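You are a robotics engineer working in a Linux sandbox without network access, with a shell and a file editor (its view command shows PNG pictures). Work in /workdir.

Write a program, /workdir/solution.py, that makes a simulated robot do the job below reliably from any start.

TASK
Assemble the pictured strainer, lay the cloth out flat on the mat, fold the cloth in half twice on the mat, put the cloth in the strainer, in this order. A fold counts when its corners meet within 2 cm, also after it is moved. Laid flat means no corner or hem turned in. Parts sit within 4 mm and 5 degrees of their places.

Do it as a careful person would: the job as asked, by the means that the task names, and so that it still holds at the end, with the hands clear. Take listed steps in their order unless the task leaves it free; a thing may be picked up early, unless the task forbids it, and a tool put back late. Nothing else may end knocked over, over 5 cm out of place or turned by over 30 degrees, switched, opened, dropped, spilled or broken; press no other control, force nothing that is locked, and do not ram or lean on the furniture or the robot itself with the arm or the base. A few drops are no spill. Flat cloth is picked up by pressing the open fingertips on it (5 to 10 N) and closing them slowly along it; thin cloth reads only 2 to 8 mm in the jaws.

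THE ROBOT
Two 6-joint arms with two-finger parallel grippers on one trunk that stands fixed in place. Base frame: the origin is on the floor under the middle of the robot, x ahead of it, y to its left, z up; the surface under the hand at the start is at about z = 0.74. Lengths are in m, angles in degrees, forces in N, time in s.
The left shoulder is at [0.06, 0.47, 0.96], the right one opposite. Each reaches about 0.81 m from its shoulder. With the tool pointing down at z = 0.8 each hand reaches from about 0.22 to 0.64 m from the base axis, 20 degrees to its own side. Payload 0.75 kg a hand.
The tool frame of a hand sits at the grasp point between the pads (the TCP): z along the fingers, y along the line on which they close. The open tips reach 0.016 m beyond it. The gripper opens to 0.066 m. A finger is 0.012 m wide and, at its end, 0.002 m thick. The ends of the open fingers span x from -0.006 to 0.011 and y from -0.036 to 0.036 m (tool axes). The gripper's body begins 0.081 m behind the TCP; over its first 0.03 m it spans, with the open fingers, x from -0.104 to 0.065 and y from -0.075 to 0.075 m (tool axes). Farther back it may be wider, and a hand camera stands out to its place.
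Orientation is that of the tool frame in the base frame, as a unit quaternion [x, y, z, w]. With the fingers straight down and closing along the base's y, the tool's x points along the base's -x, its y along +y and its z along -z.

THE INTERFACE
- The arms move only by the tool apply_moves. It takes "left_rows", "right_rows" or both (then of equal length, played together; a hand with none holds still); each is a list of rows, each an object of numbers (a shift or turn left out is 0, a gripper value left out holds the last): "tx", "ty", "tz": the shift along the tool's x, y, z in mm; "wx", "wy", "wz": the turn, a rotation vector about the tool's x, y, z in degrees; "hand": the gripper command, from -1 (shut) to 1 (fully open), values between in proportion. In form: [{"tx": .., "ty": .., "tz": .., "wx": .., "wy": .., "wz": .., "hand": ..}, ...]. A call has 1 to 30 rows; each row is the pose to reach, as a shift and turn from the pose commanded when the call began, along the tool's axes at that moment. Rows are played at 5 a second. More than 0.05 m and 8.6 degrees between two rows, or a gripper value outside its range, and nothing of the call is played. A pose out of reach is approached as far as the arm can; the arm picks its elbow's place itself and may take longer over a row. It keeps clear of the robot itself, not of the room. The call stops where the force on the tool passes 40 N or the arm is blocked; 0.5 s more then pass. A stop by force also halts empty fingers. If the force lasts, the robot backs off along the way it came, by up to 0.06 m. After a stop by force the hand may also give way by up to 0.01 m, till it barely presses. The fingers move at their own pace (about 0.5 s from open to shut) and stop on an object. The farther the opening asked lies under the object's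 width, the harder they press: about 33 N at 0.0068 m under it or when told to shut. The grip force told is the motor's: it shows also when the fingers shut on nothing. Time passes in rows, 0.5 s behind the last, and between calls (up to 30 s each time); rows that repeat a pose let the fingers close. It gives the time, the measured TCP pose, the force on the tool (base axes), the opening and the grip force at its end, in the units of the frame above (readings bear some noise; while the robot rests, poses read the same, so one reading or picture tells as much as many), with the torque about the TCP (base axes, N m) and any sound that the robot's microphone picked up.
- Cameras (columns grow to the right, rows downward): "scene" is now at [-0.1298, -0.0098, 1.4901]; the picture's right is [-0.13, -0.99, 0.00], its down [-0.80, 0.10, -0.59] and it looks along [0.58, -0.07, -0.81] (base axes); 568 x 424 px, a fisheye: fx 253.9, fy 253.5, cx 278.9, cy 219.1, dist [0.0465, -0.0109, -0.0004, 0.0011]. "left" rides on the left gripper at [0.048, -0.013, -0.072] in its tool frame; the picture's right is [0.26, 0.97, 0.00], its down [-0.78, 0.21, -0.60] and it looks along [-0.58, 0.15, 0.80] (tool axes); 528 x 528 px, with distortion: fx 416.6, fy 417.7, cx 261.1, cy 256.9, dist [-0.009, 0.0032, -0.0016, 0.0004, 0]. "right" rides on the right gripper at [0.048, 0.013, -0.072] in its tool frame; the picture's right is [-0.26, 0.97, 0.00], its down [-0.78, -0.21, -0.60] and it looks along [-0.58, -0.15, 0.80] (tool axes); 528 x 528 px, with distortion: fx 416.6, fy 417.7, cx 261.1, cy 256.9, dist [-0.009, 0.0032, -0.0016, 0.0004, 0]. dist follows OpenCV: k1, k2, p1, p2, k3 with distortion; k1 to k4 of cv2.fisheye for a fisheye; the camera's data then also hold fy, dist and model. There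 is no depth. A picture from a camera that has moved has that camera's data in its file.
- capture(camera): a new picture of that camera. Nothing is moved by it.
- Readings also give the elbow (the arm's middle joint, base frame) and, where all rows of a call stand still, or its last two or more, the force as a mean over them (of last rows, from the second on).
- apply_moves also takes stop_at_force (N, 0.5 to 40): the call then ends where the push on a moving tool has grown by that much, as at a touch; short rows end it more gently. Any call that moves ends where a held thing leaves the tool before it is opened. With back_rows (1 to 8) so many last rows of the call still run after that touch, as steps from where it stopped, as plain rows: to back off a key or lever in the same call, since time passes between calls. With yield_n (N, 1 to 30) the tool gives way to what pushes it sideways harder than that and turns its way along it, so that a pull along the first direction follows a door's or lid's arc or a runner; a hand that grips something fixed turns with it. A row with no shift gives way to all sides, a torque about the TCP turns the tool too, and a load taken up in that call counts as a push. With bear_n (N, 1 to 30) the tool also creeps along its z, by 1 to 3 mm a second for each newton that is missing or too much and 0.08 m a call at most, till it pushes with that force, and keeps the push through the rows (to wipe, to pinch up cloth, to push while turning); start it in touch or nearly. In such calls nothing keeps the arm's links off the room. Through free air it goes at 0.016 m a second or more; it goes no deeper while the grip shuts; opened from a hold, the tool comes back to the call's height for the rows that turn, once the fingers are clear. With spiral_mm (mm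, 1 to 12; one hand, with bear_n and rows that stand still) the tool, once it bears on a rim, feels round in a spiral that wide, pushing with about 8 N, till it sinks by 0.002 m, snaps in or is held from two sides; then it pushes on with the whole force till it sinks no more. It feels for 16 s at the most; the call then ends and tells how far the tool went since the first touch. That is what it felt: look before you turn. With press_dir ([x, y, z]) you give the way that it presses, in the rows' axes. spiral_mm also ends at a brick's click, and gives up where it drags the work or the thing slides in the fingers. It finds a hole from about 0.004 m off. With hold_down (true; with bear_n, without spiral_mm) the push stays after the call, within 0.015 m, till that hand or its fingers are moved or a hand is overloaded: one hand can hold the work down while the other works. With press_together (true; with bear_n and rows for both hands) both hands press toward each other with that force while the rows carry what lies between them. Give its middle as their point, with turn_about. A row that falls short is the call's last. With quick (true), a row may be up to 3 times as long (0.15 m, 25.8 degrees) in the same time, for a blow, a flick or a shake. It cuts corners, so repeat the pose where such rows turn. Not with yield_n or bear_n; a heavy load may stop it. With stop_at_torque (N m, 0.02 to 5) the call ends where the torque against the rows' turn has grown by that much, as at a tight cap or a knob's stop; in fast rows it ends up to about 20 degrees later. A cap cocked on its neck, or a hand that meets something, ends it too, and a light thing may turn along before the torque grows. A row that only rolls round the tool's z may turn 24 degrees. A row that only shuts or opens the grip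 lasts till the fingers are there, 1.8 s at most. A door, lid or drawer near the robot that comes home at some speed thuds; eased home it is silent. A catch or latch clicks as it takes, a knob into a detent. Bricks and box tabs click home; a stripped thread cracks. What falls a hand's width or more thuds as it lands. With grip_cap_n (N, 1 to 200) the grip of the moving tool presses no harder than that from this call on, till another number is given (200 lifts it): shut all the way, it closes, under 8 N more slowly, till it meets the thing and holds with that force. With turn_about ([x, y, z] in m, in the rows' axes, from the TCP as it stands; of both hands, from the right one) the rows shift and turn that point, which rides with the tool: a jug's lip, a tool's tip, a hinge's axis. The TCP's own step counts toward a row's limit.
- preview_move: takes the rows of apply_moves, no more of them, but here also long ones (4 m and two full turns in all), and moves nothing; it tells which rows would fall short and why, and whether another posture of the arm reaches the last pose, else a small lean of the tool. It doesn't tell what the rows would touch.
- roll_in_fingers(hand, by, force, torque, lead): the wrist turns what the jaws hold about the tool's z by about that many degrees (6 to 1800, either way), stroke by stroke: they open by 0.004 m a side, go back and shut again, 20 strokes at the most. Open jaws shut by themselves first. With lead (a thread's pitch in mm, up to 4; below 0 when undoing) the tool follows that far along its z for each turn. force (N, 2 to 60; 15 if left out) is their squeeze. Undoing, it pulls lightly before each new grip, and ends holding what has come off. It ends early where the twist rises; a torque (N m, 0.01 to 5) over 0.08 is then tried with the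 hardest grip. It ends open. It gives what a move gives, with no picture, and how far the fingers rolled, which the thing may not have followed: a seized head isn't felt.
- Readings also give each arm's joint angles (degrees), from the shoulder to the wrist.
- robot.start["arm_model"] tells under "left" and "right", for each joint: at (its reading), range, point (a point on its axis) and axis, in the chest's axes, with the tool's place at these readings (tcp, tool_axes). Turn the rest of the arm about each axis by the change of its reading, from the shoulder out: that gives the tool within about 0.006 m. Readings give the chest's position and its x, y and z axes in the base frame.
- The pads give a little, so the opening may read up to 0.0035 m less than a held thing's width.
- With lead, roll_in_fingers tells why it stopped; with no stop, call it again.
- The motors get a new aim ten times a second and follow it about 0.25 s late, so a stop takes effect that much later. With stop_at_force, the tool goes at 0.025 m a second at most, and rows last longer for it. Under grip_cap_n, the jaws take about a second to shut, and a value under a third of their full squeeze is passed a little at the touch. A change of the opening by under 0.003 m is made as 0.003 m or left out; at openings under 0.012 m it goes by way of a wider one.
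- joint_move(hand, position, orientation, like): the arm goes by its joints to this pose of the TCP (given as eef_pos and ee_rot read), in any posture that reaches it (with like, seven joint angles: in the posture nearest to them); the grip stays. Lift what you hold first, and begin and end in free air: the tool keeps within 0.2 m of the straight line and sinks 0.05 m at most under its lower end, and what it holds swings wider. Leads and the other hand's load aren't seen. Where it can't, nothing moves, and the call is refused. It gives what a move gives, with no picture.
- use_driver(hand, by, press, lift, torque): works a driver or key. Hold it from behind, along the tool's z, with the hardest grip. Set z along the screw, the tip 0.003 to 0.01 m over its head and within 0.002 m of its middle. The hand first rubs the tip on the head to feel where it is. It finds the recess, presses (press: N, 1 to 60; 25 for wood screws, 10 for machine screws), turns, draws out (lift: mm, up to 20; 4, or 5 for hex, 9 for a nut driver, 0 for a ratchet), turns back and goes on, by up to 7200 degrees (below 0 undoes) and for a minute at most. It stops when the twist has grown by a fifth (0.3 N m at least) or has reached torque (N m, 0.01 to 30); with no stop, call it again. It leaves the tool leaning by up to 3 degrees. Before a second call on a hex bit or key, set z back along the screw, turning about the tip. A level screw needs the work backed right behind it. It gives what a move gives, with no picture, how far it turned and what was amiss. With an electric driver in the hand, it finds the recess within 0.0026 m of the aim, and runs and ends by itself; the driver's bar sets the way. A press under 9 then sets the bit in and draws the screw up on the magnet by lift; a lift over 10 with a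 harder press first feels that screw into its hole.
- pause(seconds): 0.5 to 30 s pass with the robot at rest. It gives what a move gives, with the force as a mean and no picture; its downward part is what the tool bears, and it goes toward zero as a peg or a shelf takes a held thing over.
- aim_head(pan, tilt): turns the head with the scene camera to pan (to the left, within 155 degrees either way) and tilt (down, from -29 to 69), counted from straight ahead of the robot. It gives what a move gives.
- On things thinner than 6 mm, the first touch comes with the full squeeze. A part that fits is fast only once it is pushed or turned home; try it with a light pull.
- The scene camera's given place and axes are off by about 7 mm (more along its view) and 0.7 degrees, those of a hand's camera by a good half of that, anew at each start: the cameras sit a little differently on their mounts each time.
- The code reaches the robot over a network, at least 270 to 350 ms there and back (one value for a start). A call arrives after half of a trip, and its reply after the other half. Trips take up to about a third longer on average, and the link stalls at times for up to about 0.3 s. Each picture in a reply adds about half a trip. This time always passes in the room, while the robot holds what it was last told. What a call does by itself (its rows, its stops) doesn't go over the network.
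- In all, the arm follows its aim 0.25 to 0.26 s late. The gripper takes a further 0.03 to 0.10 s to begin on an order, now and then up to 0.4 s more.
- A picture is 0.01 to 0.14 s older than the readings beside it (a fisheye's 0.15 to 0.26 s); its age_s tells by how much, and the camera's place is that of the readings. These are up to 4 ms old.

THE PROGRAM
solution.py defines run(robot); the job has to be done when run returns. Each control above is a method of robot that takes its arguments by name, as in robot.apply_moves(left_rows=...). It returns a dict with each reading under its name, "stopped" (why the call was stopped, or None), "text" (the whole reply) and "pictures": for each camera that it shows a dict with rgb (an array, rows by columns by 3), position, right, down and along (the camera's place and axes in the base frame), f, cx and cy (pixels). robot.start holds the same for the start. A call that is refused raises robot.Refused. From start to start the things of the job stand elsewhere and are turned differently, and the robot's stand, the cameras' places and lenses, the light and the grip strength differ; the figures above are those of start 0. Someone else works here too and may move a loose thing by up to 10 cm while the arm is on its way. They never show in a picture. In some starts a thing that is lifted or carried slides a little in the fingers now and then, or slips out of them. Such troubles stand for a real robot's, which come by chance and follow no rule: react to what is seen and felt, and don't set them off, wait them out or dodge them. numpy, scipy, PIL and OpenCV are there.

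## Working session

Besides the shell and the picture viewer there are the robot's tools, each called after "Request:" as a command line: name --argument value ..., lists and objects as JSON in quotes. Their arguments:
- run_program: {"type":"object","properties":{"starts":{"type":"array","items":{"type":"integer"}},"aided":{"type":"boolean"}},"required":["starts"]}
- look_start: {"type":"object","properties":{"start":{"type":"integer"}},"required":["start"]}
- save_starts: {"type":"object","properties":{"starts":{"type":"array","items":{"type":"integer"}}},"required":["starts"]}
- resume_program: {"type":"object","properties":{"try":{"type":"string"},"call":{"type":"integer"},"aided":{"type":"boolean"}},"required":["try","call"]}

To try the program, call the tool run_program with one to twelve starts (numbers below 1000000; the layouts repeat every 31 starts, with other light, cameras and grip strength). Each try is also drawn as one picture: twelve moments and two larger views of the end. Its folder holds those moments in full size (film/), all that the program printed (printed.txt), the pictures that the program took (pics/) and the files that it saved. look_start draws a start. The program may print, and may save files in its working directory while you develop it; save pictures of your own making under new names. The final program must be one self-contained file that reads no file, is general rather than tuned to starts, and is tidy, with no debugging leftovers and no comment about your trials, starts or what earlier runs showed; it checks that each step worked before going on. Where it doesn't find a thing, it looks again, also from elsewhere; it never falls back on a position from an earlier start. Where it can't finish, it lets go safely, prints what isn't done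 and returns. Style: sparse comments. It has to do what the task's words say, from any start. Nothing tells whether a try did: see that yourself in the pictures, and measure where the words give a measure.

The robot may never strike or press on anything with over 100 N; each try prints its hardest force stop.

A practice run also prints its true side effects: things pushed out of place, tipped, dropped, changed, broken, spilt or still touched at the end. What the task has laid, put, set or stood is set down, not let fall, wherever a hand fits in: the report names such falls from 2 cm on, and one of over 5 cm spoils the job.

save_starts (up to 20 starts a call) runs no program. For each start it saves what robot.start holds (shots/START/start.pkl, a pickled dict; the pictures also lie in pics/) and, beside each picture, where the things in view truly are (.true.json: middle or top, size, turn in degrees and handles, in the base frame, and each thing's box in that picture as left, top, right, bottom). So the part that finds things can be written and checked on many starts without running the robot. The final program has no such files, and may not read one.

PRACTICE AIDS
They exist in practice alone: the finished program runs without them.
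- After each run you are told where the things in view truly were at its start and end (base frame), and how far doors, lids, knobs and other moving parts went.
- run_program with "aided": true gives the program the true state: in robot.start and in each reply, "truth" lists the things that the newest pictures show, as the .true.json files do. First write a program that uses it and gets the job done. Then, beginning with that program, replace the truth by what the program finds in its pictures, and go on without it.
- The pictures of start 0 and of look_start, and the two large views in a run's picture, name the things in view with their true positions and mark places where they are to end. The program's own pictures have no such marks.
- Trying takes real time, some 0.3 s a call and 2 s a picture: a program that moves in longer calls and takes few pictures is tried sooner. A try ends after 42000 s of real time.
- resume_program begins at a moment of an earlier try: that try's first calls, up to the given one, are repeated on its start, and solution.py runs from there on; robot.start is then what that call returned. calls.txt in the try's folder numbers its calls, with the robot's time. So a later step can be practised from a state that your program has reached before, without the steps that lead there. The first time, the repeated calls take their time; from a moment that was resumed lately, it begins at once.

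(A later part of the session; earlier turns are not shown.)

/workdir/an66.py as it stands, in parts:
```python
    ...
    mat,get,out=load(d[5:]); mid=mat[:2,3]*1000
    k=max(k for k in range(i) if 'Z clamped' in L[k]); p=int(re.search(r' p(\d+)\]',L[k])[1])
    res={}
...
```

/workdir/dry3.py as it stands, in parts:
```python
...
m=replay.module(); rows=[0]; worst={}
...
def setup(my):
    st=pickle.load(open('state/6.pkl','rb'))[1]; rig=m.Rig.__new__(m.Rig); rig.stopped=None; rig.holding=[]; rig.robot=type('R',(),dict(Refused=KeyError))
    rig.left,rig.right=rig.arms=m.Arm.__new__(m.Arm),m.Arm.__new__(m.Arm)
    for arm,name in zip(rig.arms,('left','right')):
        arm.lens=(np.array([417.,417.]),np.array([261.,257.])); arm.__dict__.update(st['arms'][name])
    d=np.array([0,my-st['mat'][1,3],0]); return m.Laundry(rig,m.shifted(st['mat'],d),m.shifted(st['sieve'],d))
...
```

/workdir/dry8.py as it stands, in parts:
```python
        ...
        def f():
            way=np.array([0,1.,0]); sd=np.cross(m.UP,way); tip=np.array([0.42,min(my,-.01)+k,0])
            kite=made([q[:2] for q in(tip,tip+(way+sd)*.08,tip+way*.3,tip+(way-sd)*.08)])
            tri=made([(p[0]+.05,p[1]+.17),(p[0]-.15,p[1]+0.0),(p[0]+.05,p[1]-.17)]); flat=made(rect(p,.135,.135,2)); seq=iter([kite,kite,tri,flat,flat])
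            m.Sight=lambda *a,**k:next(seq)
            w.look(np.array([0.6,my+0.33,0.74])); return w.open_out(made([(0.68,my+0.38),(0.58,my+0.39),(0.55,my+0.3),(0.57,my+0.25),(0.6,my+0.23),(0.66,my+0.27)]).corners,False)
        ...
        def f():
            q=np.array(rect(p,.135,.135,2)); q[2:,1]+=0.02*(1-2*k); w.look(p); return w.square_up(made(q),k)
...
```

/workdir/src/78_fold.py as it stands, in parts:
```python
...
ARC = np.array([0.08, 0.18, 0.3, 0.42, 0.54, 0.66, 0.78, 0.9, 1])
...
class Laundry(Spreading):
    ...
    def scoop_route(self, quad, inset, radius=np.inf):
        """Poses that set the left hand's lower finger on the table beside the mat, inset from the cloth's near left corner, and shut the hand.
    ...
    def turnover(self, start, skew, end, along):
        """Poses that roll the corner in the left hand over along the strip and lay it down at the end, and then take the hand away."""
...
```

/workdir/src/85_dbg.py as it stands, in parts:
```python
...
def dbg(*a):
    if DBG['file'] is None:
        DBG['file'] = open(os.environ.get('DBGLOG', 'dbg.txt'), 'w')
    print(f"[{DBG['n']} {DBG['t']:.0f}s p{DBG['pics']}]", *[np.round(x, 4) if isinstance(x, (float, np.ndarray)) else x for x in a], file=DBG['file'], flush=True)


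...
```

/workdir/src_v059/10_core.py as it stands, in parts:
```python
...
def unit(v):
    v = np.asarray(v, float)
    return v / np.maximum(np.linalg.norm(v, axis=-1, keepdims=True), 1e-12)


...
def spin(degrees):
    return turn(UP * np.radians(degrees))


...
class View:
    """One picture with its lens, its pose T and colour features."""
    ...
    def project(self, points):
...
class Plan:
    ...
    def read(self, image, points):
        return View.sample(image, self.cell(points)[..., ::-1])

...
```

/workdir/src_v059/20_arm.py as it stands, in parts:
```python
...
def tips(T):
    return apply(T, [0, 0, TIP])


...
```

View /workdir/v/a.png

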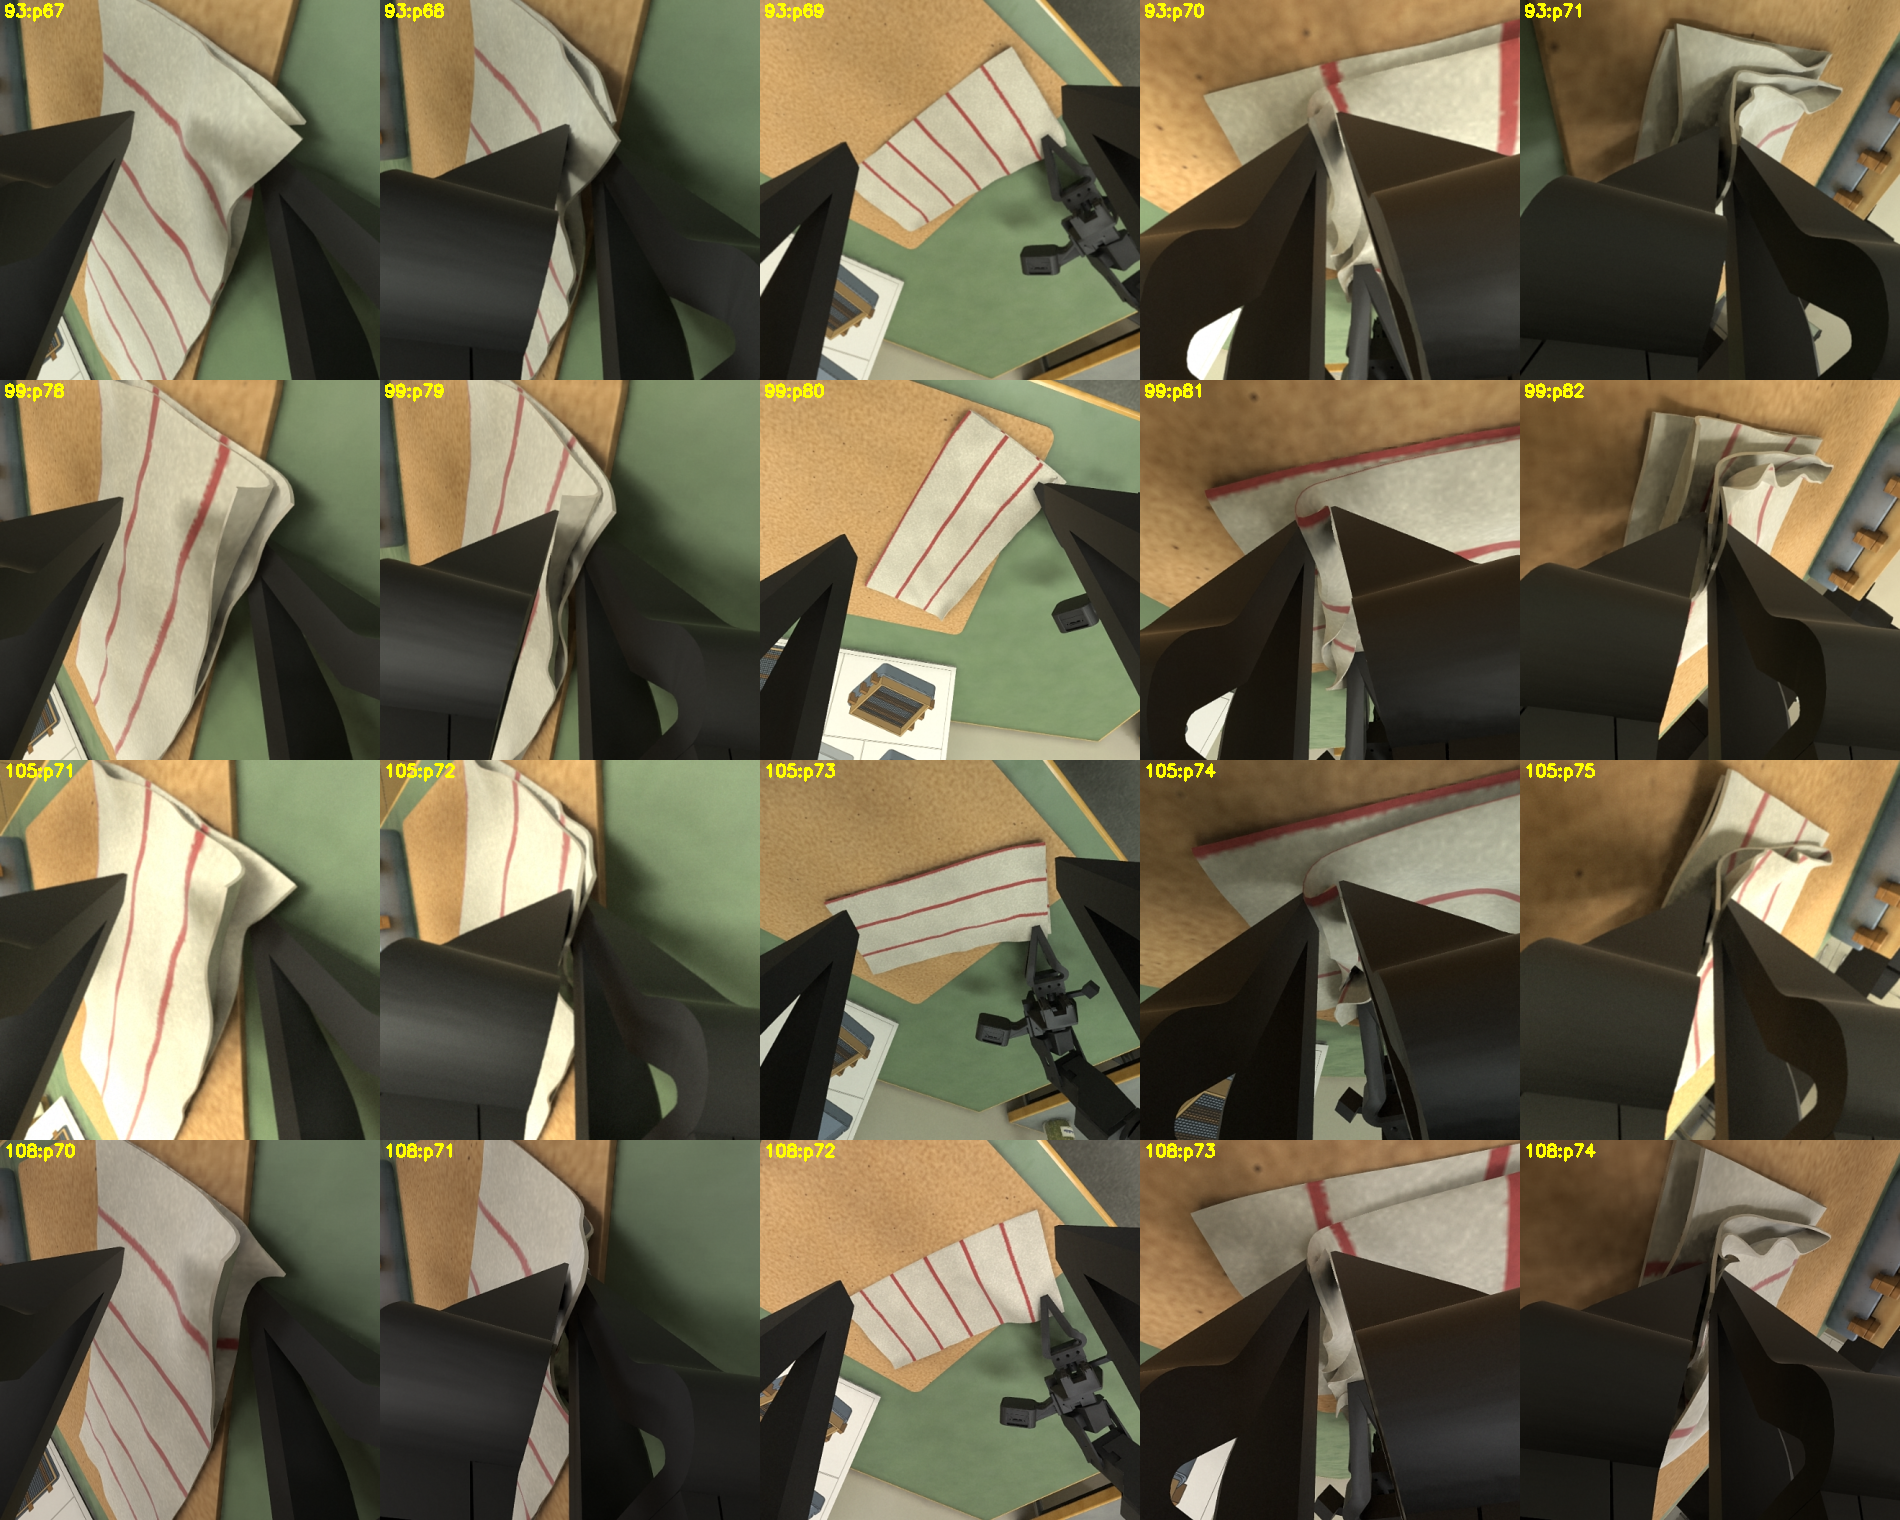

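```bash
cd /workdir && python3 an66.py 059 2>&1 | cut -c1-200; python3 an65.py 059 2>&1 | cut -c1-200 | head -50;  python3 an65.py 060 2>&1 | cut -c1-200 | head -45
```

```text
059_start100 [222. -23. 242. -27. -29. -30. -26. -28. -29. -26. -31.]
059_start101 [213. -25. 243. -28. -28. -28. -18. -26. -27. -25. -28.]
059_start103 [223. -19. 244. -24. -24. -25. -16. -24. -26. -13. -33.]
059_start105 [229. -16. 247. -26. -25. -27. -11. -23. -26. -24. -27.]
059_start107 [213. -23. 241. -31. -31. -31. -25. -29. -30. -28. -26.]
059_start108 [229. -17. 247. -25. -27. -28.  -7. -24. -26. -22. -32.]
059_start93 [225. -24. 244. -27. -28. -29. -19. -25. -27. -26. -29.]
059_start94 [218. -14. 242. -29. -28. -31. -20. -27. -29. -40. -11.]
059_start95 [222. -21. 247. -28. -30. -31. -23. -29. -31. -32. -23.]
059_start99 [218. -22. 244. -29. -28. -28. -23. -26. -28. -27. -31.]
[[100.  54.  76.  75.  58.  41.  68.  67.  49.  35. -30.]
 [ 54. 100.  43.  39.  47.  15.  59.  38.  17. -16.  44.]] [221. -20. 244. -28. -28. -29. -19. -26. -28. -26. -27.] [54. 35. 21. 18. 20. 19. 58. 19. 17. 65. 62.]
059_start93 -12.0252
  both   L [-1. -1. 12.] goal [ 0.  0. 13.] R [  -2. -100.    2.] goal [  -2. -101.    0.] d 100 goal 102 h [-24.  18.] f [244.  18.] [9.9, 6.5]
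  over   L [208. -10.  15.] goal [210.  -5.  16.] R [ 206. -101.   14.] goal [ 208. -103.   14.] d 91 goal 98 h [224.   8.] f [244.  19.] [3.4, 5.6]
  rel   h [235.  29.] f [249.  23.] h-f [-15.   6.]
059_start94 -35.0429
  both   L [ 0. -1. 14.] goal [ 0.  0. 13.] R [ 14. -94.   9.] goal [ 16. -95.   4.] d 95 goal 97 h [-14.   2.] f [242.   8.] [3.2, 2.0]
  over   L [210.  -6.  17.] goal [210.  -5.  16.] R [226. -95.  14.] goal [226. -97.  14.] d 90 goal 93 h [224.   7.] f [236.  14.] [3.2, 2.0]
  rel   h [229.  11.] f [237.  16.] h-f [-8. -6.]
059_start95 -27.2483
  both   L [-0.  0. 13.] goal [ 0.  0. 13.] R [  9. -96.   6.] goal [  9. -95.   2.] d 97 goal 96 h [-21.  17.] f [247.  13.] [2.6, 8.4]
  over   L [209.  -8.  15.] goal [210.  -5.  16.] R [213. -96.  14.] goal [214. -97.  14.] d 88 goal 92 h [226.   9.] f [241.  17.] [2.8, 8.0]
  rel   h [229.  28.] f [241.  20.] h-f [-12.   8.]
059_start99 -14.3911
  both   L [-1.  0. 13.] goal [ 0.  0. 13.] R [ -5. -97.   3.] goal [ -4. -98.   1.] d 98 goal 99 h [-22.  13.] f [244.  14.] [7.9, 8.3]
  over   L [210.  -7.  16.] goal [210.  -5.  16.] R [ 207. -101.   12.] goal [ 206. -100.   14.] d 95 goal 95 h [229.   6.] f [247.  15.] [2.9, 7.9]
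  rel   h [241.  22.] f [249.  22.] h-f [-8. -0.]
059_start100 -14.1292
  both   L [-2. -1. 12.] goal [ 0.  0. 13.] R [ -1. -99.   1.] goal [  -4. -100.    0.] d 99 goal 101 h [-23.  14.] f [242.   6.] [2.9, 6.5]
  over   L [208.  -8.  14.] goal [210.  -5.  16.] R [ 206. -102.   15.] goal [ 206. -102.   14.] d 94 goal 97 h [228.   5.] f [243.  10.] [2.5, 6.5]
  rel   h [232.  14.] f [244.  12.] h-f [-12.   2.]
059_start101 -13.0741
  both   L [-0.  1. 12.] goal [ 0.  0. 13.] R [  -4. -101.    2.] goal [  -1. -101.    0.] d 102 goal 102 h [-25.  16.] f [243.  16.] [2.9, 7.2]
  over   L [209.  -9.  17.] goal [210.  -5.  16.] R [ 208. -103.   12.] goal [ 209. -103.   14.] d 95 goal 98 h [231.   4.] f [242.  16.] [2.9, 6.8]
  rel   h [240.  18.] f [243.  18.] h-f [-3. -1.]
059_start103 -13.4617
  both   L [-3.  0. 11.] goal [ 0.  0. 13.] R [ -7. -98.   1.] goal [ -6. -99.   0.] d 99 goal 100 h [-19.  16.] f [244.  12.] [2.7, 1.8]
  over   L [205. -11.  14.] goal [210.  -5.  16.] R [ 202. -101.   11.] goal [ 204. -101.   14.] d 91 goal 96 h [223.   5.] f [243.  16.] [2.7, 1.8]
  rel   h [235.  28.] f [248.  34.] h-f [-13.  -6.]
059_start105 -30.0151
  both   L [ 0. -2. 13.] goal [ 0.  0. 13.] R [  -1. -101.    3.] goal [  -0. -102.    2.] d 99 goal 103 h [-16.  14.] f [247.   9.] [2.8, 8.8]
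  over   L [207.  -8.  11.] goal [210.  -5.  16.] R [ 209. -104.   14.] goal [ 210. -104.   14.] d 96 goal 99 h [223.   6.] f [250.   9.] [2.8, 9.1]
  rel   h [230.  16.] f [249.  10.] h-f [-19.   6.]
059_start107 -26.8603
  both   L [-1. -2. 13.] goal [ 0.  0. 13.] R [  2. -99.   6.] goal [   1. -101.    2.] d 97 goal 101 h [-23.  15.] f [241.  11.] [2.6, 3.4]
  over   L [209. -10.  15.] goal [210.  -5.  16.] R [211. -99.  19.] goal [ 211. -103.   14.] d 89 goal 98 h [232.   8.] f [241.  13.] [2.6, 2.1]
  rel   h [236.  31.] f [239.  29.] h-f [-3.  2.]
059_start108 -20.8282
  both   L [ 0. -2. 13.] goal [ 0.  0. 13.] R [ -5. -95.   2.] goal [ -5. -96.   1.] d 94 goal 97 h [-17.  19.] f [247.  16.] [2.7, 5.7]
  over   L [208. -12.  14.] goal [210.  -5.  16.] R [205. -97.  15.] goal [205. -98.  14.] d 85 goal 93 h [224.   8.] f [252.  16.] [2.7, 5.9]
  rel   h [232.  32.] f [252.  18.] h-f [-19.  14.]
060_start124 -15.783
  both   L [ 0. -1. 14.] goal [ 0.  0. 13.] R [ -0. -99.   2.] goal [ -1. -99.   0.] d 99 goal 100 h [-16.  18.] f [247.  17.] [2.7, 6.1]
  over   L [214.  -3.  15.] goal [216.  -2.  16.] R [215. -90.  16.] goal [216. -91.  14.] d 87 goal 89 h [229.  16.] f [251.  16.] [2.7, 2.7]
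  rel   h [238.  26.] f [252.  16.] h-f [-14.  10.]
060_start126 -28.9666
  both   L [ 1. -0. 12.] goal [ 0.  0. 13.] R [ 20. -93.   6.] goal [ 23. -93.   2.] d 95 goal 97 h [-24.   8.] f [245.  17.] [2.3, 3.6]
  over   L [213.  -4.  14.] goal [214.  -2.  16.] R [232. -85.  13.] goal [233. -85.  14.] d 83 goal 85 h [233.  10.] f [245.  27.] [2.1, 3.4]
  rel   h [243.  37.] f [243.  29.] h-f [0. 8.]
060_start127 -12.9685
  both   L [ 0. -0. 13.] goal [ 0.  0. 13.] R [  -8. -101.    2.] goal [  -8. -102.    0.] d 102 goal 103 h [-26.   8.] f [236.  15.] [2.8, 4.1]
  over   L [210.  -3.  15.] goal [210.  -2.  16.] R [203. -93.  14.] goal [202. -94.  14.] d 91 goal 92 h [232.   1.] f [246.  14.] [2.8, 4.1]
  rel   h [241.  12.] f [246.  16.] h-f [-5. -4.]
060_start129 -12.838
  both   L [-0. -0. 13.] goal [ 0.  0. 13.] R [  -4. -100.    2.] goal [  -4. -100.    0.] d 101 goal 101 h [-26.  17.] f [238.  14.] [2.5, 5.4]
  over   L [212.  -4.  14.] goal [213.  -2.  16.] R [210. -93.  12.] goal [210. -92.  14.] d 88 goal 90 h [237.  10.] f [246.  11.] [2.9, 5.4]
  rel   h [244.  22.] f [246.  16.] h-f [-1.  6.]
060_start130 -15.216
  both   L [-1. -0. 12.] goal [ 0.  0. 13.] R [ -9. -95.   6.] goal [-11. -99.   0.] d 95 goal 101 h [-16.   9.] f [241.  13.] [2.9, 2.9]
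  over   L [213.  -3.  15.] goal [214.  -2.  16.] R [203. -89.  17.] goal [203. -91.  14.] d 87 goal 90 h [231.  11.] f [255.   6.] [2.7, 1.7]
  rel   h [238.  13.] f [258.   5.] h-f [-20.   8.]
060_start132 -14.281
  both   L [-0. -2. 12.] goal [ 0.  0. 13.] R [  -5. -103.    1.] goal [  -6. -103.    0.] d 101 goal 104 h [-29.  12.] f [239.  16.] [2.8, 2.0]
  over   L [212.  -3.  14.] goal [212.  -2.  16.] R [206. -94.  15.] goal [207. -95.  14.] d 91 goal 93 h [236.  14.] f [250.  14.] [2.6, 2.0]
  rel   h [242.  21.] f [251.  13.] h-f [-8.  8.]
060_start133 -21.7352
  both   L [-0. -2. 13.] goal [ 0.  0. 13.] R [ -17. -100.    3.] goal [ -22. -101.    1.] d 101 goal 104 h [-25.  17.] f [240.   8.] [2.6, 1.6]
  over   L [206.  -6.  16.] goal [206.  -2.  16.] R [185. -92.  14.] goal [185. -93.  14.] d 89 goal 94 h [223.   5.] f [254.   3.] [2.6, 1.6]
  rel   h [236.  23.] f [257.   7.] h-f [-21.  17.]
060_start136 -25.7763
  both   L [ 1. -1. 15.] goal [ 0.  0. 13.] R [ 17. -99.   4.] goal [ 14. -97.   2.] d 99 goal 99 h [-16.  -7.] f [250.   8.] [2.1, 3.4]
  over   L [238.  -2.  15.] goal [238.  -2.  16.] R [252. -89.  14.] goal [252. -89.  14.] d 88 goal 88 h [271.  -1.] f [257.  10.] [2.1, 3.6]
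  rel   h [274.   4.] f [255.  14.] h-f [ 19. -10.]
```

```bash
cd /workdir && cat dd.sh; ls *.py | tr '\n' ' '; cat dry*.py | head -80; sed -n 95,212p src/10_core.py
```

```text
python3 build.py src/90_main.py && (timeout 570 python3 dry8.py -0.05 0 "$@" > /tmp/d1.txt 2>&1 & DBGLOG=/tmp/dbg2.txt timeout 570 python3 dry8.py 0.05 0.1 "$@" > /tmp/d2.txt 2>&1; wait; cat /tmp/d1.txt /tmp/d2.txt | cut -c1-170)
an1.py an10.py an11.py an12.py an13.py an14.py an15.py an16.py an17.py an18.py an19.py an2.py an20.py an21.py an22.py an23.py an24.py an25.py an26.py an27.py an28.py an29.py an3.py an30.py an31.py an32.py an4.py an40.py an41.py an42.py an43.py an44.py an45.py an46.py an47.py an48.py an49.py an5.py an50.py an51.py an52.py an53.py an54.py an55.py an56.py an57.py an58.py an59.py an6.py an60.py an61.py an62.py an63.py an64.py an65.py an66.py an7.py an8.py an9.py ba.py build.py calls.py cv1.py dry.py dry10.py dry11.py dry12.py dry2.py dry3.py dry4.py dry5.py dry6.py dry7.py dry8.py dry9.py ds.py ds2.py ed.py fit1.py fit2.py geo.py kin.py lint.py mkset.py mont.py pl.py pp.py pq.py pv.py replay.py show_truth.py snap.py solution.py sp.py sumr.py sv.py t1.py t10.py t11.py t12.py t2.py t3.py t4.py t5.py t6.py t7.py t8.py t9.py t_rails.py x_base.py zc.py """Kinematic dry run of cloth code with a fake robot (no pictures): finds exceptions and reach problems."""
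import replay,pickle,numpy as np,sys
m=replay.module()
class Robot:
    class Refused(Exception): pass
    def __init__(s,start): s.start=start; s.t=0
def make(st):
    start=pickle.load(open(f'/workdir/shots/{st}/start.pkl','rb')); robot=Robot(start); rig=m.Rig(robot)
    for arm in rig.arms:
        arm.aim=arm.goal=arm.q=arm.reach(rig.parked(arm)); arm.lost=False
    rig.rows=0
    def play(paths,widths=None,forces=None,**o):
        for arm,p in paths.items():
            arm.goal=arm.q=arm.aim=p[-1]; arm.width=0.002
        rig.rows+=len(p); return True
    rig.play=play; rig.rest=lambda s:None; rig.look=lambda arm=None: True
    return robot,rig
"""dry10.py: chains of re-takes for fallen rails on an ideal robot"""
from dry3 import *
m.dbg=lambda *a:print('     ',*[np.round(x,3) if isinstance(x,(float,np.ndarray)) else x for x in a]) if a[0] in('stand','grasp','meeting','NO WAY') else None
for my in (-0.05,0.1):
  for x,roll,yaw,z in ((0.71,90,7,0),(0.71,-90,-5,0),(0.56,90,0,0),(0.56,-90,3,0),(0.534,-28,0,0),(0.62,180,0,0),(0.76,0,3,0),(0.78,90,3,0),(0.44,90,4,0.05),(0.44,-90,4,0.05),(0.44,0,14,0.042)):
    w=setup(my); rig=w.rig; dish=m.pose([0.398,my-0.325,0.74]); work=m.Assembly(rig,w.mat); work.dish=dish; work.filled=m.RAIL_SEATS[:2 if not z else 1]
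    rail=m.shifted(m.grounded(m.rolled(m.pose([x,my-0.33,0.74],m.spin(yaw)),roll)),m.UP*z); S={}
    def play2(rig,paths,widths=None,forces=None,**o):
        old={a:a.width for a in paths}; play(rig,paths)
        for a in paths:
            x=(widths or {}).get(a); a.width=old[a]
            if x is not None:
                rel=(m.inverse(a.tool())@S['rail'])[1,:3]; ang=np.degrees(np.arccos(np.abs(rel).max()))*(a.name=='right')
                a.width=max(np.ravel(x)[-1],0.015 if ang<15 else 0.02)
        return True
    m.Rig.play=play2; m.fit=lambda shapes,views,T,*a,**k:(T,0.9)
    lg=work.let_go
    def let_go(arm,o):
        if (arm.tool())[2,3]>0.88: return lg(arm,o)
        T=arm.tool()@work.held; ang=np.degrees(np.arctan2(np.cross(m.UP,T[:3,2])@T[:3,1],T[2,2]))
        S['rail']=m.grounded(m.rolled(T,-ang+(0 if abs(ang)<25 else 90*np.sign(ang)))); lg(arm,o)
    work.let_go=let_go; S['rail']=rail; print(my,x,roll,z); t=time.time()
    for k in range(5):
        try:
            rig.holding=[]; rig.park(); h=work.take_rail(S['rail'])
        except m.Failed as e: print('   FAILED',e); break
        if h is not None: print('   ok after',k,round(time.time()-t,1),worst, rig.move(rig.right,m.shifted(dish@m.RAIL_SEATS[2],m.UP*0.034)@m.inverse(h))); worst.clear(); break
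from dry3 import *
m.rel=lambda *a:None
for my in (-0.05,0,0.05,0.1):
  for h in (-92,):
    w=setup(my); c=m.at([0.39,my+0.08],m.MAT_TOP); out=m.toward(h)
    m.Sight=lambda *a,**k:None
    w.look(c,.12); worst.clear()
    try: m.try_arch(w,c+out*.097,out,*m.VARIANT); print(my,h,worst)
    except Exception as e: print(my,h,repr(e))
from dry3 import *
marks=[(-0.028,0.006,.045),(0.006,0.004,.045),(0.026,0.02,0)]
def beak(arm,corner,way,lean,flip):
    across=np.cos(np.radians(lean))*way+np.sin(np.radians(lean))*m.UP
    R=m.tool_down(m.heading(way)+flip,lean,m.heading(way))
    return [m.pose(m.at(corner,m.MAT_TOP+z)+way*i+across*(wd/2+.002)-R[:,2]*m.TIP,R) for i,z,wd in marks]
for my in (-0.05,0.1):
  w=setup(my)
  for arm in w.rig.arms:
    print('my',my,arm.name,'headings',list(range(40,161,15)))
    for x,dy in m.itertools.product((0.29,0.34,0.40,0.46,0.52),(-0.09,-0.02,0.1) if arm.side<0 else (0.1,)):
        row=[]
        for h in range(40,161,15):
            s=''
            for flip in (90*arm.side,-90*arm.side):
                best=0
                for lean in (60,55,50,45,40,35):
                    if all(arm.reach(T,margin=2) is not None and w.crowding(T)<0.9 for T in beak(arm,m.at([x,my+dy],0),m.toward(-arm.side*h),lean,flip)): best=lean;break
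                s+='%2d/'%best if best else ' ./'
            row.append(s[:-1])
        print('  x %.2f dy %5.2f '%(x,dy),'  '.join(row))
"""dry2.py RUN:CALL SIGHT: runs solution.py kinematically from a stored calibration, every look giving that logged sight"""
import sys,os,pickle,numpy as np,replay,sv
m=sv.m; run,call=sys.argv[1].split(':'); mat,get,S=sv.load(run); ks=[int(a) for a in sys.argv[2:]]
start,calls,notes=pickle.load(open(f'runs/{run}/log.pkl','rb'))
t=[float(l.split()[1]) for l in open(f'runs/{run}/calls.txt') if l.split()[0]==call][0]
reply=[c[2] for c in calls if not isinstance(c[2],str) and 'left_width' in c[2] and c[2]['time_s']<=t+0.05][-1]


def tool_down(yaw, lean=0.0, lean_heading=None):
    """Fingers down, the hand camera looking along yaw; the tips then swung by lean toward lean_heading."""
    axis = np.cross(toward(yaw if lean_heading is None else lean_heading), UP)
    return turn(axis * np.radians(lean)) @ spin(yaw) @ np.diag([-1.0, 1.0, -1.0])


def least_squares(residuals, x, scale=1.0, steps=5):
    """Gauss-Newton with Cauchy weights; x is in units of its prior spread about zero."""
    x = np.array(x, float)
    for _ in range(steps):
        r = residuals(x)
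        J = np.stack([(residuals(x + 1e-3 * e) - r) / 1e-3 for e in np.eye(len(x))], 1)
        w = 1 / (1 + (r / scale) ** 2)
        x -= np.linalg.solve(J.T @ (J * w[:, None]) + np.eye(len(x)), J.T @ (w * r) + x)
    return x


def disc(radius):
    size = 2 * int(round(radius)) + 1
    return cv2.getStructuringElement(cv2.MORPH_ELLIPSE, (size, size))


def blur(image, sigma):
    return cv2.GaussianBlur(np.asarray(image, np.float32), (0, 0), sigma)


# ---------------------------------------------------------------- pictures

class View:
    """One picture with its lens, its pose T and colour features."""

    def __init__(self, picture, balance, hidden=None):
        self.raw = np.asarray(picture['rgb'])[..., :3]
        axes = np.array([picture['right'], picture['down'], picture['along']]).T
        self.given = self.T = pose(picture['position'], orthonormal(axes))
        self.f = np.array([picture['f'], picture.get('fy', picture['f'])])
        self.c = np.array([picture['cx'], picture['cy']])
        self.dist = np.array(picture['dist'], float)
        self.fisheye = picture['model'] == 'fisheye'
        self.hidden = np.zeros(self.raw.shape[:2], bool) if hidden is None else hidden
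        self.develop(balance)

    def develop(self, balance):
        self.rgb = self.raw.astype(np.float32) * np.float32(balance)
        logs = np.log(blur(self.rgb, 0.5 if self.fisheye else 0.8) + 4)
        self.red = logs[..., 0] - logs[..., 1]
        self.blue = logs[..., 2] - logs[..., 1]
        self.light = logs[..., 1]
        self.dark = self.raw.max(2) < 55

    @property
    def eye(self):
        return self.T[:3, 3]

    def project(self, points):
        X = (np.asarray(points, float) - self.eye) @ self.T[:3, :3]
        d = self.dist
        if self.fisheye:
            r = np.hypot(X[..., 0], X[..., 1]) + 1e-12
            t = np.arctan2(r, X[..., 2])
            gain = t * np.polyval([d[3], d[2], d[1], d[0], 1], t * t) / r
            return X[..., :2] * gain[..., None] * self.f + self.c
        z = np.maximum(X[..., 2], 1e-3)
        x, y = X[..., 0] / z, X[..., 1] / z
        r2 = np.minimum(x * x + y * y, 2)
        k = np.polyval([d[4], d[1], d[0], 1], r2)
        u = x * k + 2 * d[2] * x * y + d[3] * (r2 + 2 * x * x)
        v = y * k + 2 * d[3] * x * y + d[2] * (r2 + 2 * y * y)
        return np.stack([u, v], -1) * self.f + self.c

    def own_rays(self, pixels):
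        K = np.array([[self.f[0], 0, self.c[0]], [0, self.f[1], self.c[1]], [0, 0, 1]])
        undistort = cv2.fisheye.undistortPoints if self.fisheye else cv2.undistortPoints
        flat = undistort(np.asarray(pixels, float).reshape(-1, 1, 2), K, self.dist).reshape(-1, 2)
        return np.c_[flat, np.ones(len(flat))]

    def land(self, own_rays, z):
        rays = own_rays @ self.T[:3, :3].T
        return self.eye + rays * ((z - self.eye[2]) / rays[:, 2])[:, None]

    @staticmethod
    def sample(image, pixels, outside=0.0):
        return map_coordinates(np.asarray(image, np.float32), [pixels[..., 1], pixels[..., 0]], order=1, cval=outside)


class Plan:
    """A level grid onto which pictures are mapped; rows run along x, columns along y."""

    def __init__(self, centre, half_x, half_y, step):
        self.step = step
        self.origin = np.array([centre[0] - half_x, centre[1] - half_y])
        self.z = centre[2]
        self.shape = (int(round(2 * half_x / step)) + 1, int(round(2 * half_y / step)) + 1)
        self.points = self.place(np.stack(np.indices(self.shape), -1))

    def place(self, cells):
        xy = self.origin + np.asarray(cells) * self.step
        return np.concatenate([xy, np.full(xy.shape[:-1] + (1,), self.z)], -1)

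    def cell(self, points):
        return (np.asarray(points)[..., :2] - self.origin) / self.step

    def map(self, view, *images):
        """The images on the grid, and last where the view sees it."""
        uv = view.project(self.points).astype(np.float32)
        maps = [cv2.remap(np.asarray(i, np.float32), uv, None, cv2.INTER_LINEAR) for i in images + (~view.hidden,)]
        return maps[:-1] + [maps[-1] > 0.99]

    def read(self, image, points):
        return View.sample(image, self.cell(points)[..., ::-1])

    def box(self, mask):
        """Middle, side lengths and heading of the smallest rectangle round the mask."""
        centre, size, angle = cv2.minAreaRect(np.argwhere(mask).astype(np.float32))
        return self.place(centre), np.array(size) * self.step, angle
```

```bash
cd /workdir && cat dry3.py dry8.py; cat > an67.py <<'EOF'
"""what the left camera would see of the strip's far end along the arc"""
from dry3 import *
import cv2,glob,re
m.dbg=lambda *a:None
fs=sorted(glob.glob('runs/059_start93/pics/*.png'),key=lambda f:int(f.split('/')[-1].split('_')[0]))
total=int(re.findall(r' p(\d+)\]',open('runs/059_start93/dbg.txt').read())[-1]); bg=cv2.imread(fs[-total:][70])
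rows=[]
for my in (-0.05,0.05,0.1):
    w=setup(my); L=w.rig.left; R=m.spin(w.strip_heading)
    quad=w.strip_place+np.array([[-.137,.069,0],[-.137,-.069,0],[.137,-.069,0],[.137,.069,0]])@R.T
    clamp,skew,push=w.scoop_route(quad,m.INSET,0.2); quad=push.origin+push.shift+(quad-push.origin)@m.spin(push.swing).T
    along=m.unit(quad[3]-quad[0]); route=w.turnover(clamp[-1],skew,m.tips(clamp[-1])+along*.22,along)
    v=m.View(w.rig.robot.start['pictures']['left'],1); ims=[]
    for k in (4,5,6,7,8):
        v.T=route[k]@L.mount; im=bg.copy(); im[bg.max(2)>70]=(90,150,200)
        pts=np.r_[np.linspace((quad[0]+quad[3])/2,quad[3],15),np.linspace(quad[3],quad[2],15),np.linspace(quad[2],(quad[1]+quad[2])/2,15)]
        for u in v.project(pts): cv2.circle(im,tuple(np.clip(u,-999,9999).astype(int).tolist()),4,(255,255,255),-1)
        cv2.circle(im,tuple(v.project(quad[3]).astype(int).tolist()),8,(0,0,255),-1); cv2.putText(im,f'{my} {m.ARC[k]}',(5,25),0,.8,(0,0,0),2); ims.append(im)
    rows.append(np.hstack(ims))
cv2.imwrite('v/a.png',cv2.resize(np.vstack(rows),None,fx=.55,fy=.55,interpolation=cv2.INTER_AREA))
EOF
python3 an67.py
```

```text
"""dry3.py [steps]: plans every cloth step kinematically on made-up outlines, for each place of the mat"""
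import sys,os,pickle,time,numpy as np,cv2,replay,traceback
os.environ.setdefault('DBGLOG','/tmp/dbg.txt')
m=replay.module(); rows=[0]; worst={}
def play(rig,paths,widths=None,forces=None,**o):
    for i in range(len(next(iter(paths.values())))):
        for arm,p in paths.items():
            worst['jump']=max(worst.get('jump',0),np.abs(p[i]-arm.goal).max()); arm.goal=arm.q=arm.aim=p[i]; arm.width=0.0035
        g=m.arm_gap({a:a.q for a in rig.arms}); worst['gap']=min(worst.get('gap',1),g)
        if g<0.003: worst[traceback.extract_stack()[-3].name+str(traceback.extract_stack()[-3].lineno)]=g
    rows[0]+=len(p); return True
def sync(rig,arm,q): arm.goal=arm.q=arm.aim=q; arm.lost=False
def stretch(w,width):
    w.through(w.line(m.at([0.45,w.place[1]+.015],1.01),TAUT[0])); return TAUT[0]
TAUT=[0.33]; m.Laundry.stretch=stretch; m.DBG['draw']=None
m.Rig.play=play; m.Rig.sync=sync; m.Rig.rest=lambda *a:None; m.Rig.settle=lambda *a:True; m.Rig.look=lambda rig,arm=None: True; m.last_force=lambda a:0
Real=m.Sight
def made(poly):
    s=Real.__new__(Real); poly=np.array(poly,float); s.plan=plan=m.Plan(m.at(poly.mean(0),m.MAT_TOP+0.001),0.3,0.3,0.001)
    mask=np.zeros(plan.shape,np.uint8); cv2.fillPoly(mask,[np.int32(np.round(plan.cell(poly)[:,::-1]))],1); s.mask=mask>0
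    s.outline=plan.place(cv2.findContours(mask,0,1)[0][0][:,0,::-1]); s.points=plan.points[s.mask]; s.maps=[]
    s.area=s.mask.sum()*1e-6/m.SIDE**2; s.found=s.whole=True; s.middle=s.points.mean(0); s.shading=lambda p:0.02; s.unlike_corner=lambda *a:0.5; s.seen=s.seen_by_all=np.ones(plan.shape,np.uint8); return s
def setup(my):
    st=pickle.load(open('state/6.pkl','rb'))[1]; rig=m.Rig.__new__(m.Rig); rig.stopped=None; rig.holding=[]; rig.robot=type('R',(),dict(Refused=KeyError))
    rig.left,rig.right=rig.arms=m.Arm.__new__(m.Arm),m.Arm.__new__(m.Arm)
    for arm,name in zip(rig.arms,('left','right')):
        arm.lens=(np.array([417.,417.]),np.array([261.,257.])); arm.__dict__.update(st['arms'][name])
    d=np.array([0,my-st['mat'][1,3],0]); return m.Laundry(rig,m.shifted(st['mat'],d),m.shifted(st['sieve'],d))
def rect(c,hx,hy,a=0): return [(c+m.spin(a)@[x,y,0])[:2] for x,y in ((-hx,hy),(-hx,-hy),(hx,-hy),(hx,hy))]
from dry3 import *
import os
mys=[float(a) for a in sys.argv[1:] if a[-1].isdigit() and a[0] in '-0'] or (-0.05,0,0.05,0.1); names=[a for a in sys.argv[1:] if a[0].isalpha()]
m.hem_distance=lambda *a:float(os.environ.get('HEM',.027))
for my in mys:
    w=setup(my); p=w.place; nxt=[None]; m.Sight=lambda *a,**k:nxt[0]
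    def corner(k):
        def f():
            way=np.array([0,1.,0]); sd=np.cross(m.UP,way); tip=np.array([0.42,min(my,-.01)+k,0])
            kite=made([q[:2] for q in(tip,tip+(way+sd)*.08,tip+way*.3,tip+(way-sd)*.08)])
            tri=made([(p[0]+.05,p[1]+.17),(p[0]-.15,p[1]+0.0),(p[0]+.05,p[1]-.17)]); flat=made(rect(p,.135,.135,2)); seq=iter([kite,kite,tri,flat,flat])
            m.Sight=lambda *a,**k:next(seq)
            w.look(np.array([0.6,my+0.33,0.74])); return w.open_out(made([(0.68,my+0.38),(0.58,my+0.39),(0.55,my+0.3),(0.57,my+0.25),(0.6,my+0.23),(0.66,my+0.27)]).corners,False)
        return f
    def hem(poly,k=0):
        s=made(poly); w.look(s.middle); return w.lay_by_corners(s,[q for q in s.pairs() if not k or (q[1].place+q[2].place)[0]*k>2*k*s.middle[0]+.1][:3],m.HEM_GRIPS[0])
    def sq(k):
        def f():
            q=np.array(rect(p,.135,.135,2)); q[2:,1]+=0.02*(1-2*k); w.look(p); return w.square_up(made(q),k)
        return f
    strip=p-m.AWAY*.03
    s0=made(rect(strip,.069,.137,1)); shift,swing=w.strip_errors(s0.quad()); c=strip+shift
    H=w.strip_heading
    s1=lambda d=(0,0,0),a=0:made(rect(c+d,.137,.069,H+a))
    pk=lambda c,a:made(rect(c,.069,.069,a)); c2=c+m.toward(H)*.06+m.toward(H+90)*.006; c3=w.packet_place
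    def st(d,a):
        w.look(c3,.12); s=pk(c3+d,a); return w.lift_into_sieve(s,.003)
    def two(d=(0,0,0),a=0,least=.002):
        w.look(c,.17); after=s1(np.array(d)+m.toward(H+90)*(.03-d[1]+.002*a)*.5,a-(.03-d[1]+.002*a)*260); m.Sight=lambda *a,**k:after; return w.fold_again(s1(d,a),least)
    steps=dict(corner=corner(0),tri=lambda:hem([(0.30,my+0.2),(0.30,my-0.12),(0.385,my-0.173),(0.53,my+0.057)]),far=lambda:hem(rect(p,.135,.135),1),near=lambda:hem(rect(p,.135,.135),-1),
        sq0=sq(0),sq1=sq(1),
        **{f'onmat_{i}':(lambda d=d:(w.look(p),w.draw_on_mat(made(rect(p+d,.136,.136,4))))[1]) for i,d in enumerate([(-.04,0,0),(0,.04,0),(0,-.04,0),(.04,0,0)])},
        one=lambda:(w.look(p),w.fold_once(made(rect(p,.136,.136,2)),strip))[1],
        turn=lambda:(w.look(strip,.17),w.turn_strip(s0))[1],
        turn_2=lambda:(w.look(strip,.17),w.turn_strip(made(rect(strip+[.012,.01,0],.069,.137,-4))))[1],
        turn_3=lambda:(w.look(strip,.17),w.turn_strip(made(rect(strip-[.012,.01,0],.069,.137,5))))[1],
        turn_b=lambda:(w.look(c,.17),w.turn_strip(s1((.012,0,0),6)))[1],
        two=two,
        two_l=lambda:two((.01,.016,0),4.5),two_r=lambda:two((-.01,-.016,0),-4.5),two_f=lambda:two((.015,-.005,0),-4.5),two_n=lambda:two((-.015,0.005,0),4.5),
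        two_back=lambda:two(least=.004),
        pat=lambda:(w.look(c2,.12),w.pat(pk(c2,H-8),w.rig.left,3))[1],
        pat_s=lambda:(w.look(w.sieve[:3,3],.12),w.pat(pk(w.sieve[:3,3],-5),w.rig.right,1,.012))[1],pat_t=lambda:(w.look(w.sieve[:3,3],.12),w.pat(pk(w.sieve[:3,3]-.015,5),w.rig.right,1,.012))[1],
        pat_v=lambda:all([w.rig.look_at(w.rig.right,w.sieve[:3,3]+[-.055,-.055,.016],y,0,.16,-.2) for y in (15,70)]),
        slide=lambda:(w.look(c2,.12),w.slide(c2,c3-c2,100-H))[1],slide_b=lambda:(w.look(c3,.12),w.slide(c3+[0,.03,0],np.array([0,-.03,0]),8))[1],
        stow=lambda:st([0,0,0],0),stow_l=lambda:st([0,.012,0],7),stow_r=lambda:st([0,-.012,0],-7),stow_f=lambda:st([.012,0,0],7),stow_n=lambda:st([-.012,0,0],-7),
        look=lambda:w.look(w.sieve[:3,3],.12) and True)
    for name,f in steps.items():
        if names and name not in names and name.split('_')[0] not in names: continue
        m.Sight=lambda *a,**k:None; TAUT[0]=0.33; rows[0]=0; worst.clear(); t=time.time(); m.dbg('=====',my,name)
        try: r=f()
        except m.Failed as e: r='FAILED '+str(e); m.dbg(traceback.format_exc()); w.rig.holding=[]
        if w.rig.holding: w.put_down()
        print(my,name,r if isinstance(r,(bool,str)) else '-','rows',rows[0],'cpu %.1f'%(time.time()-t),{k:round(float(v),3) for k,v in worst.items()},flush=True)Traceback (most recent call last):
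  File "/workdir/an67.py", line 13, in <module>
    v=m.View(w.rig.robot.start['pictures']['left'],1); ims=[]
             ^^^^^^^^^^^^^^^^^
AttributeError: type object 'R' has no attribute 'start'
```

View /workdir/v/a.png

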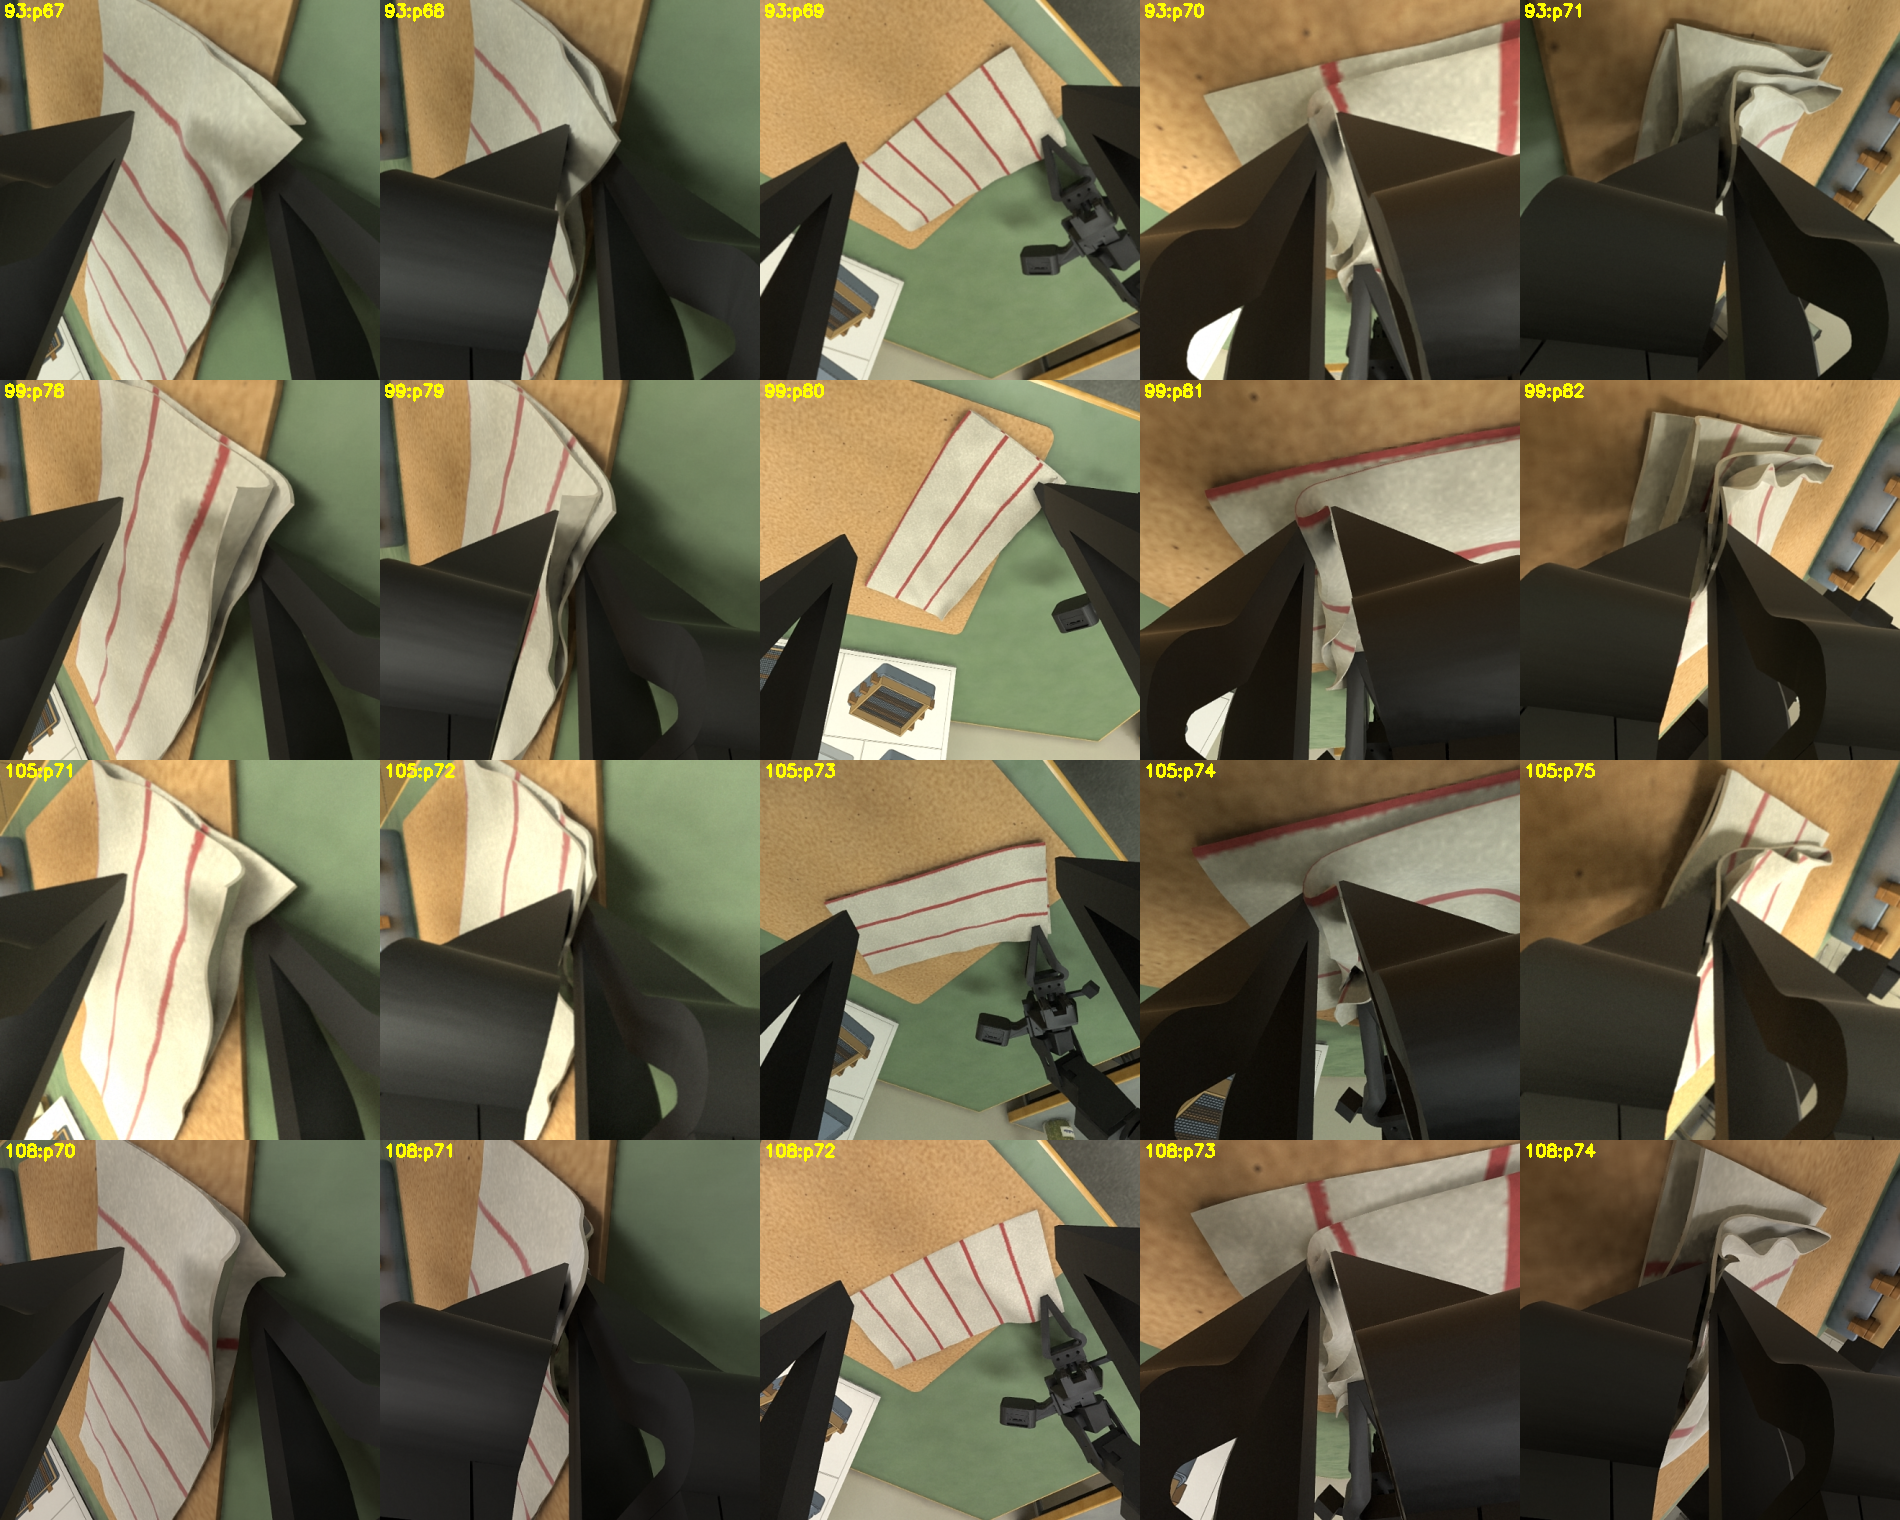

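```bash
cd /workdir && sed -i "s#w.rig.robot.start\['pictures'\]#pickle.load(open('shots/6/start.pkl','rb'))['pictures']#" an67.py && python3 an67.py && echo ok
```

```text
ok
```

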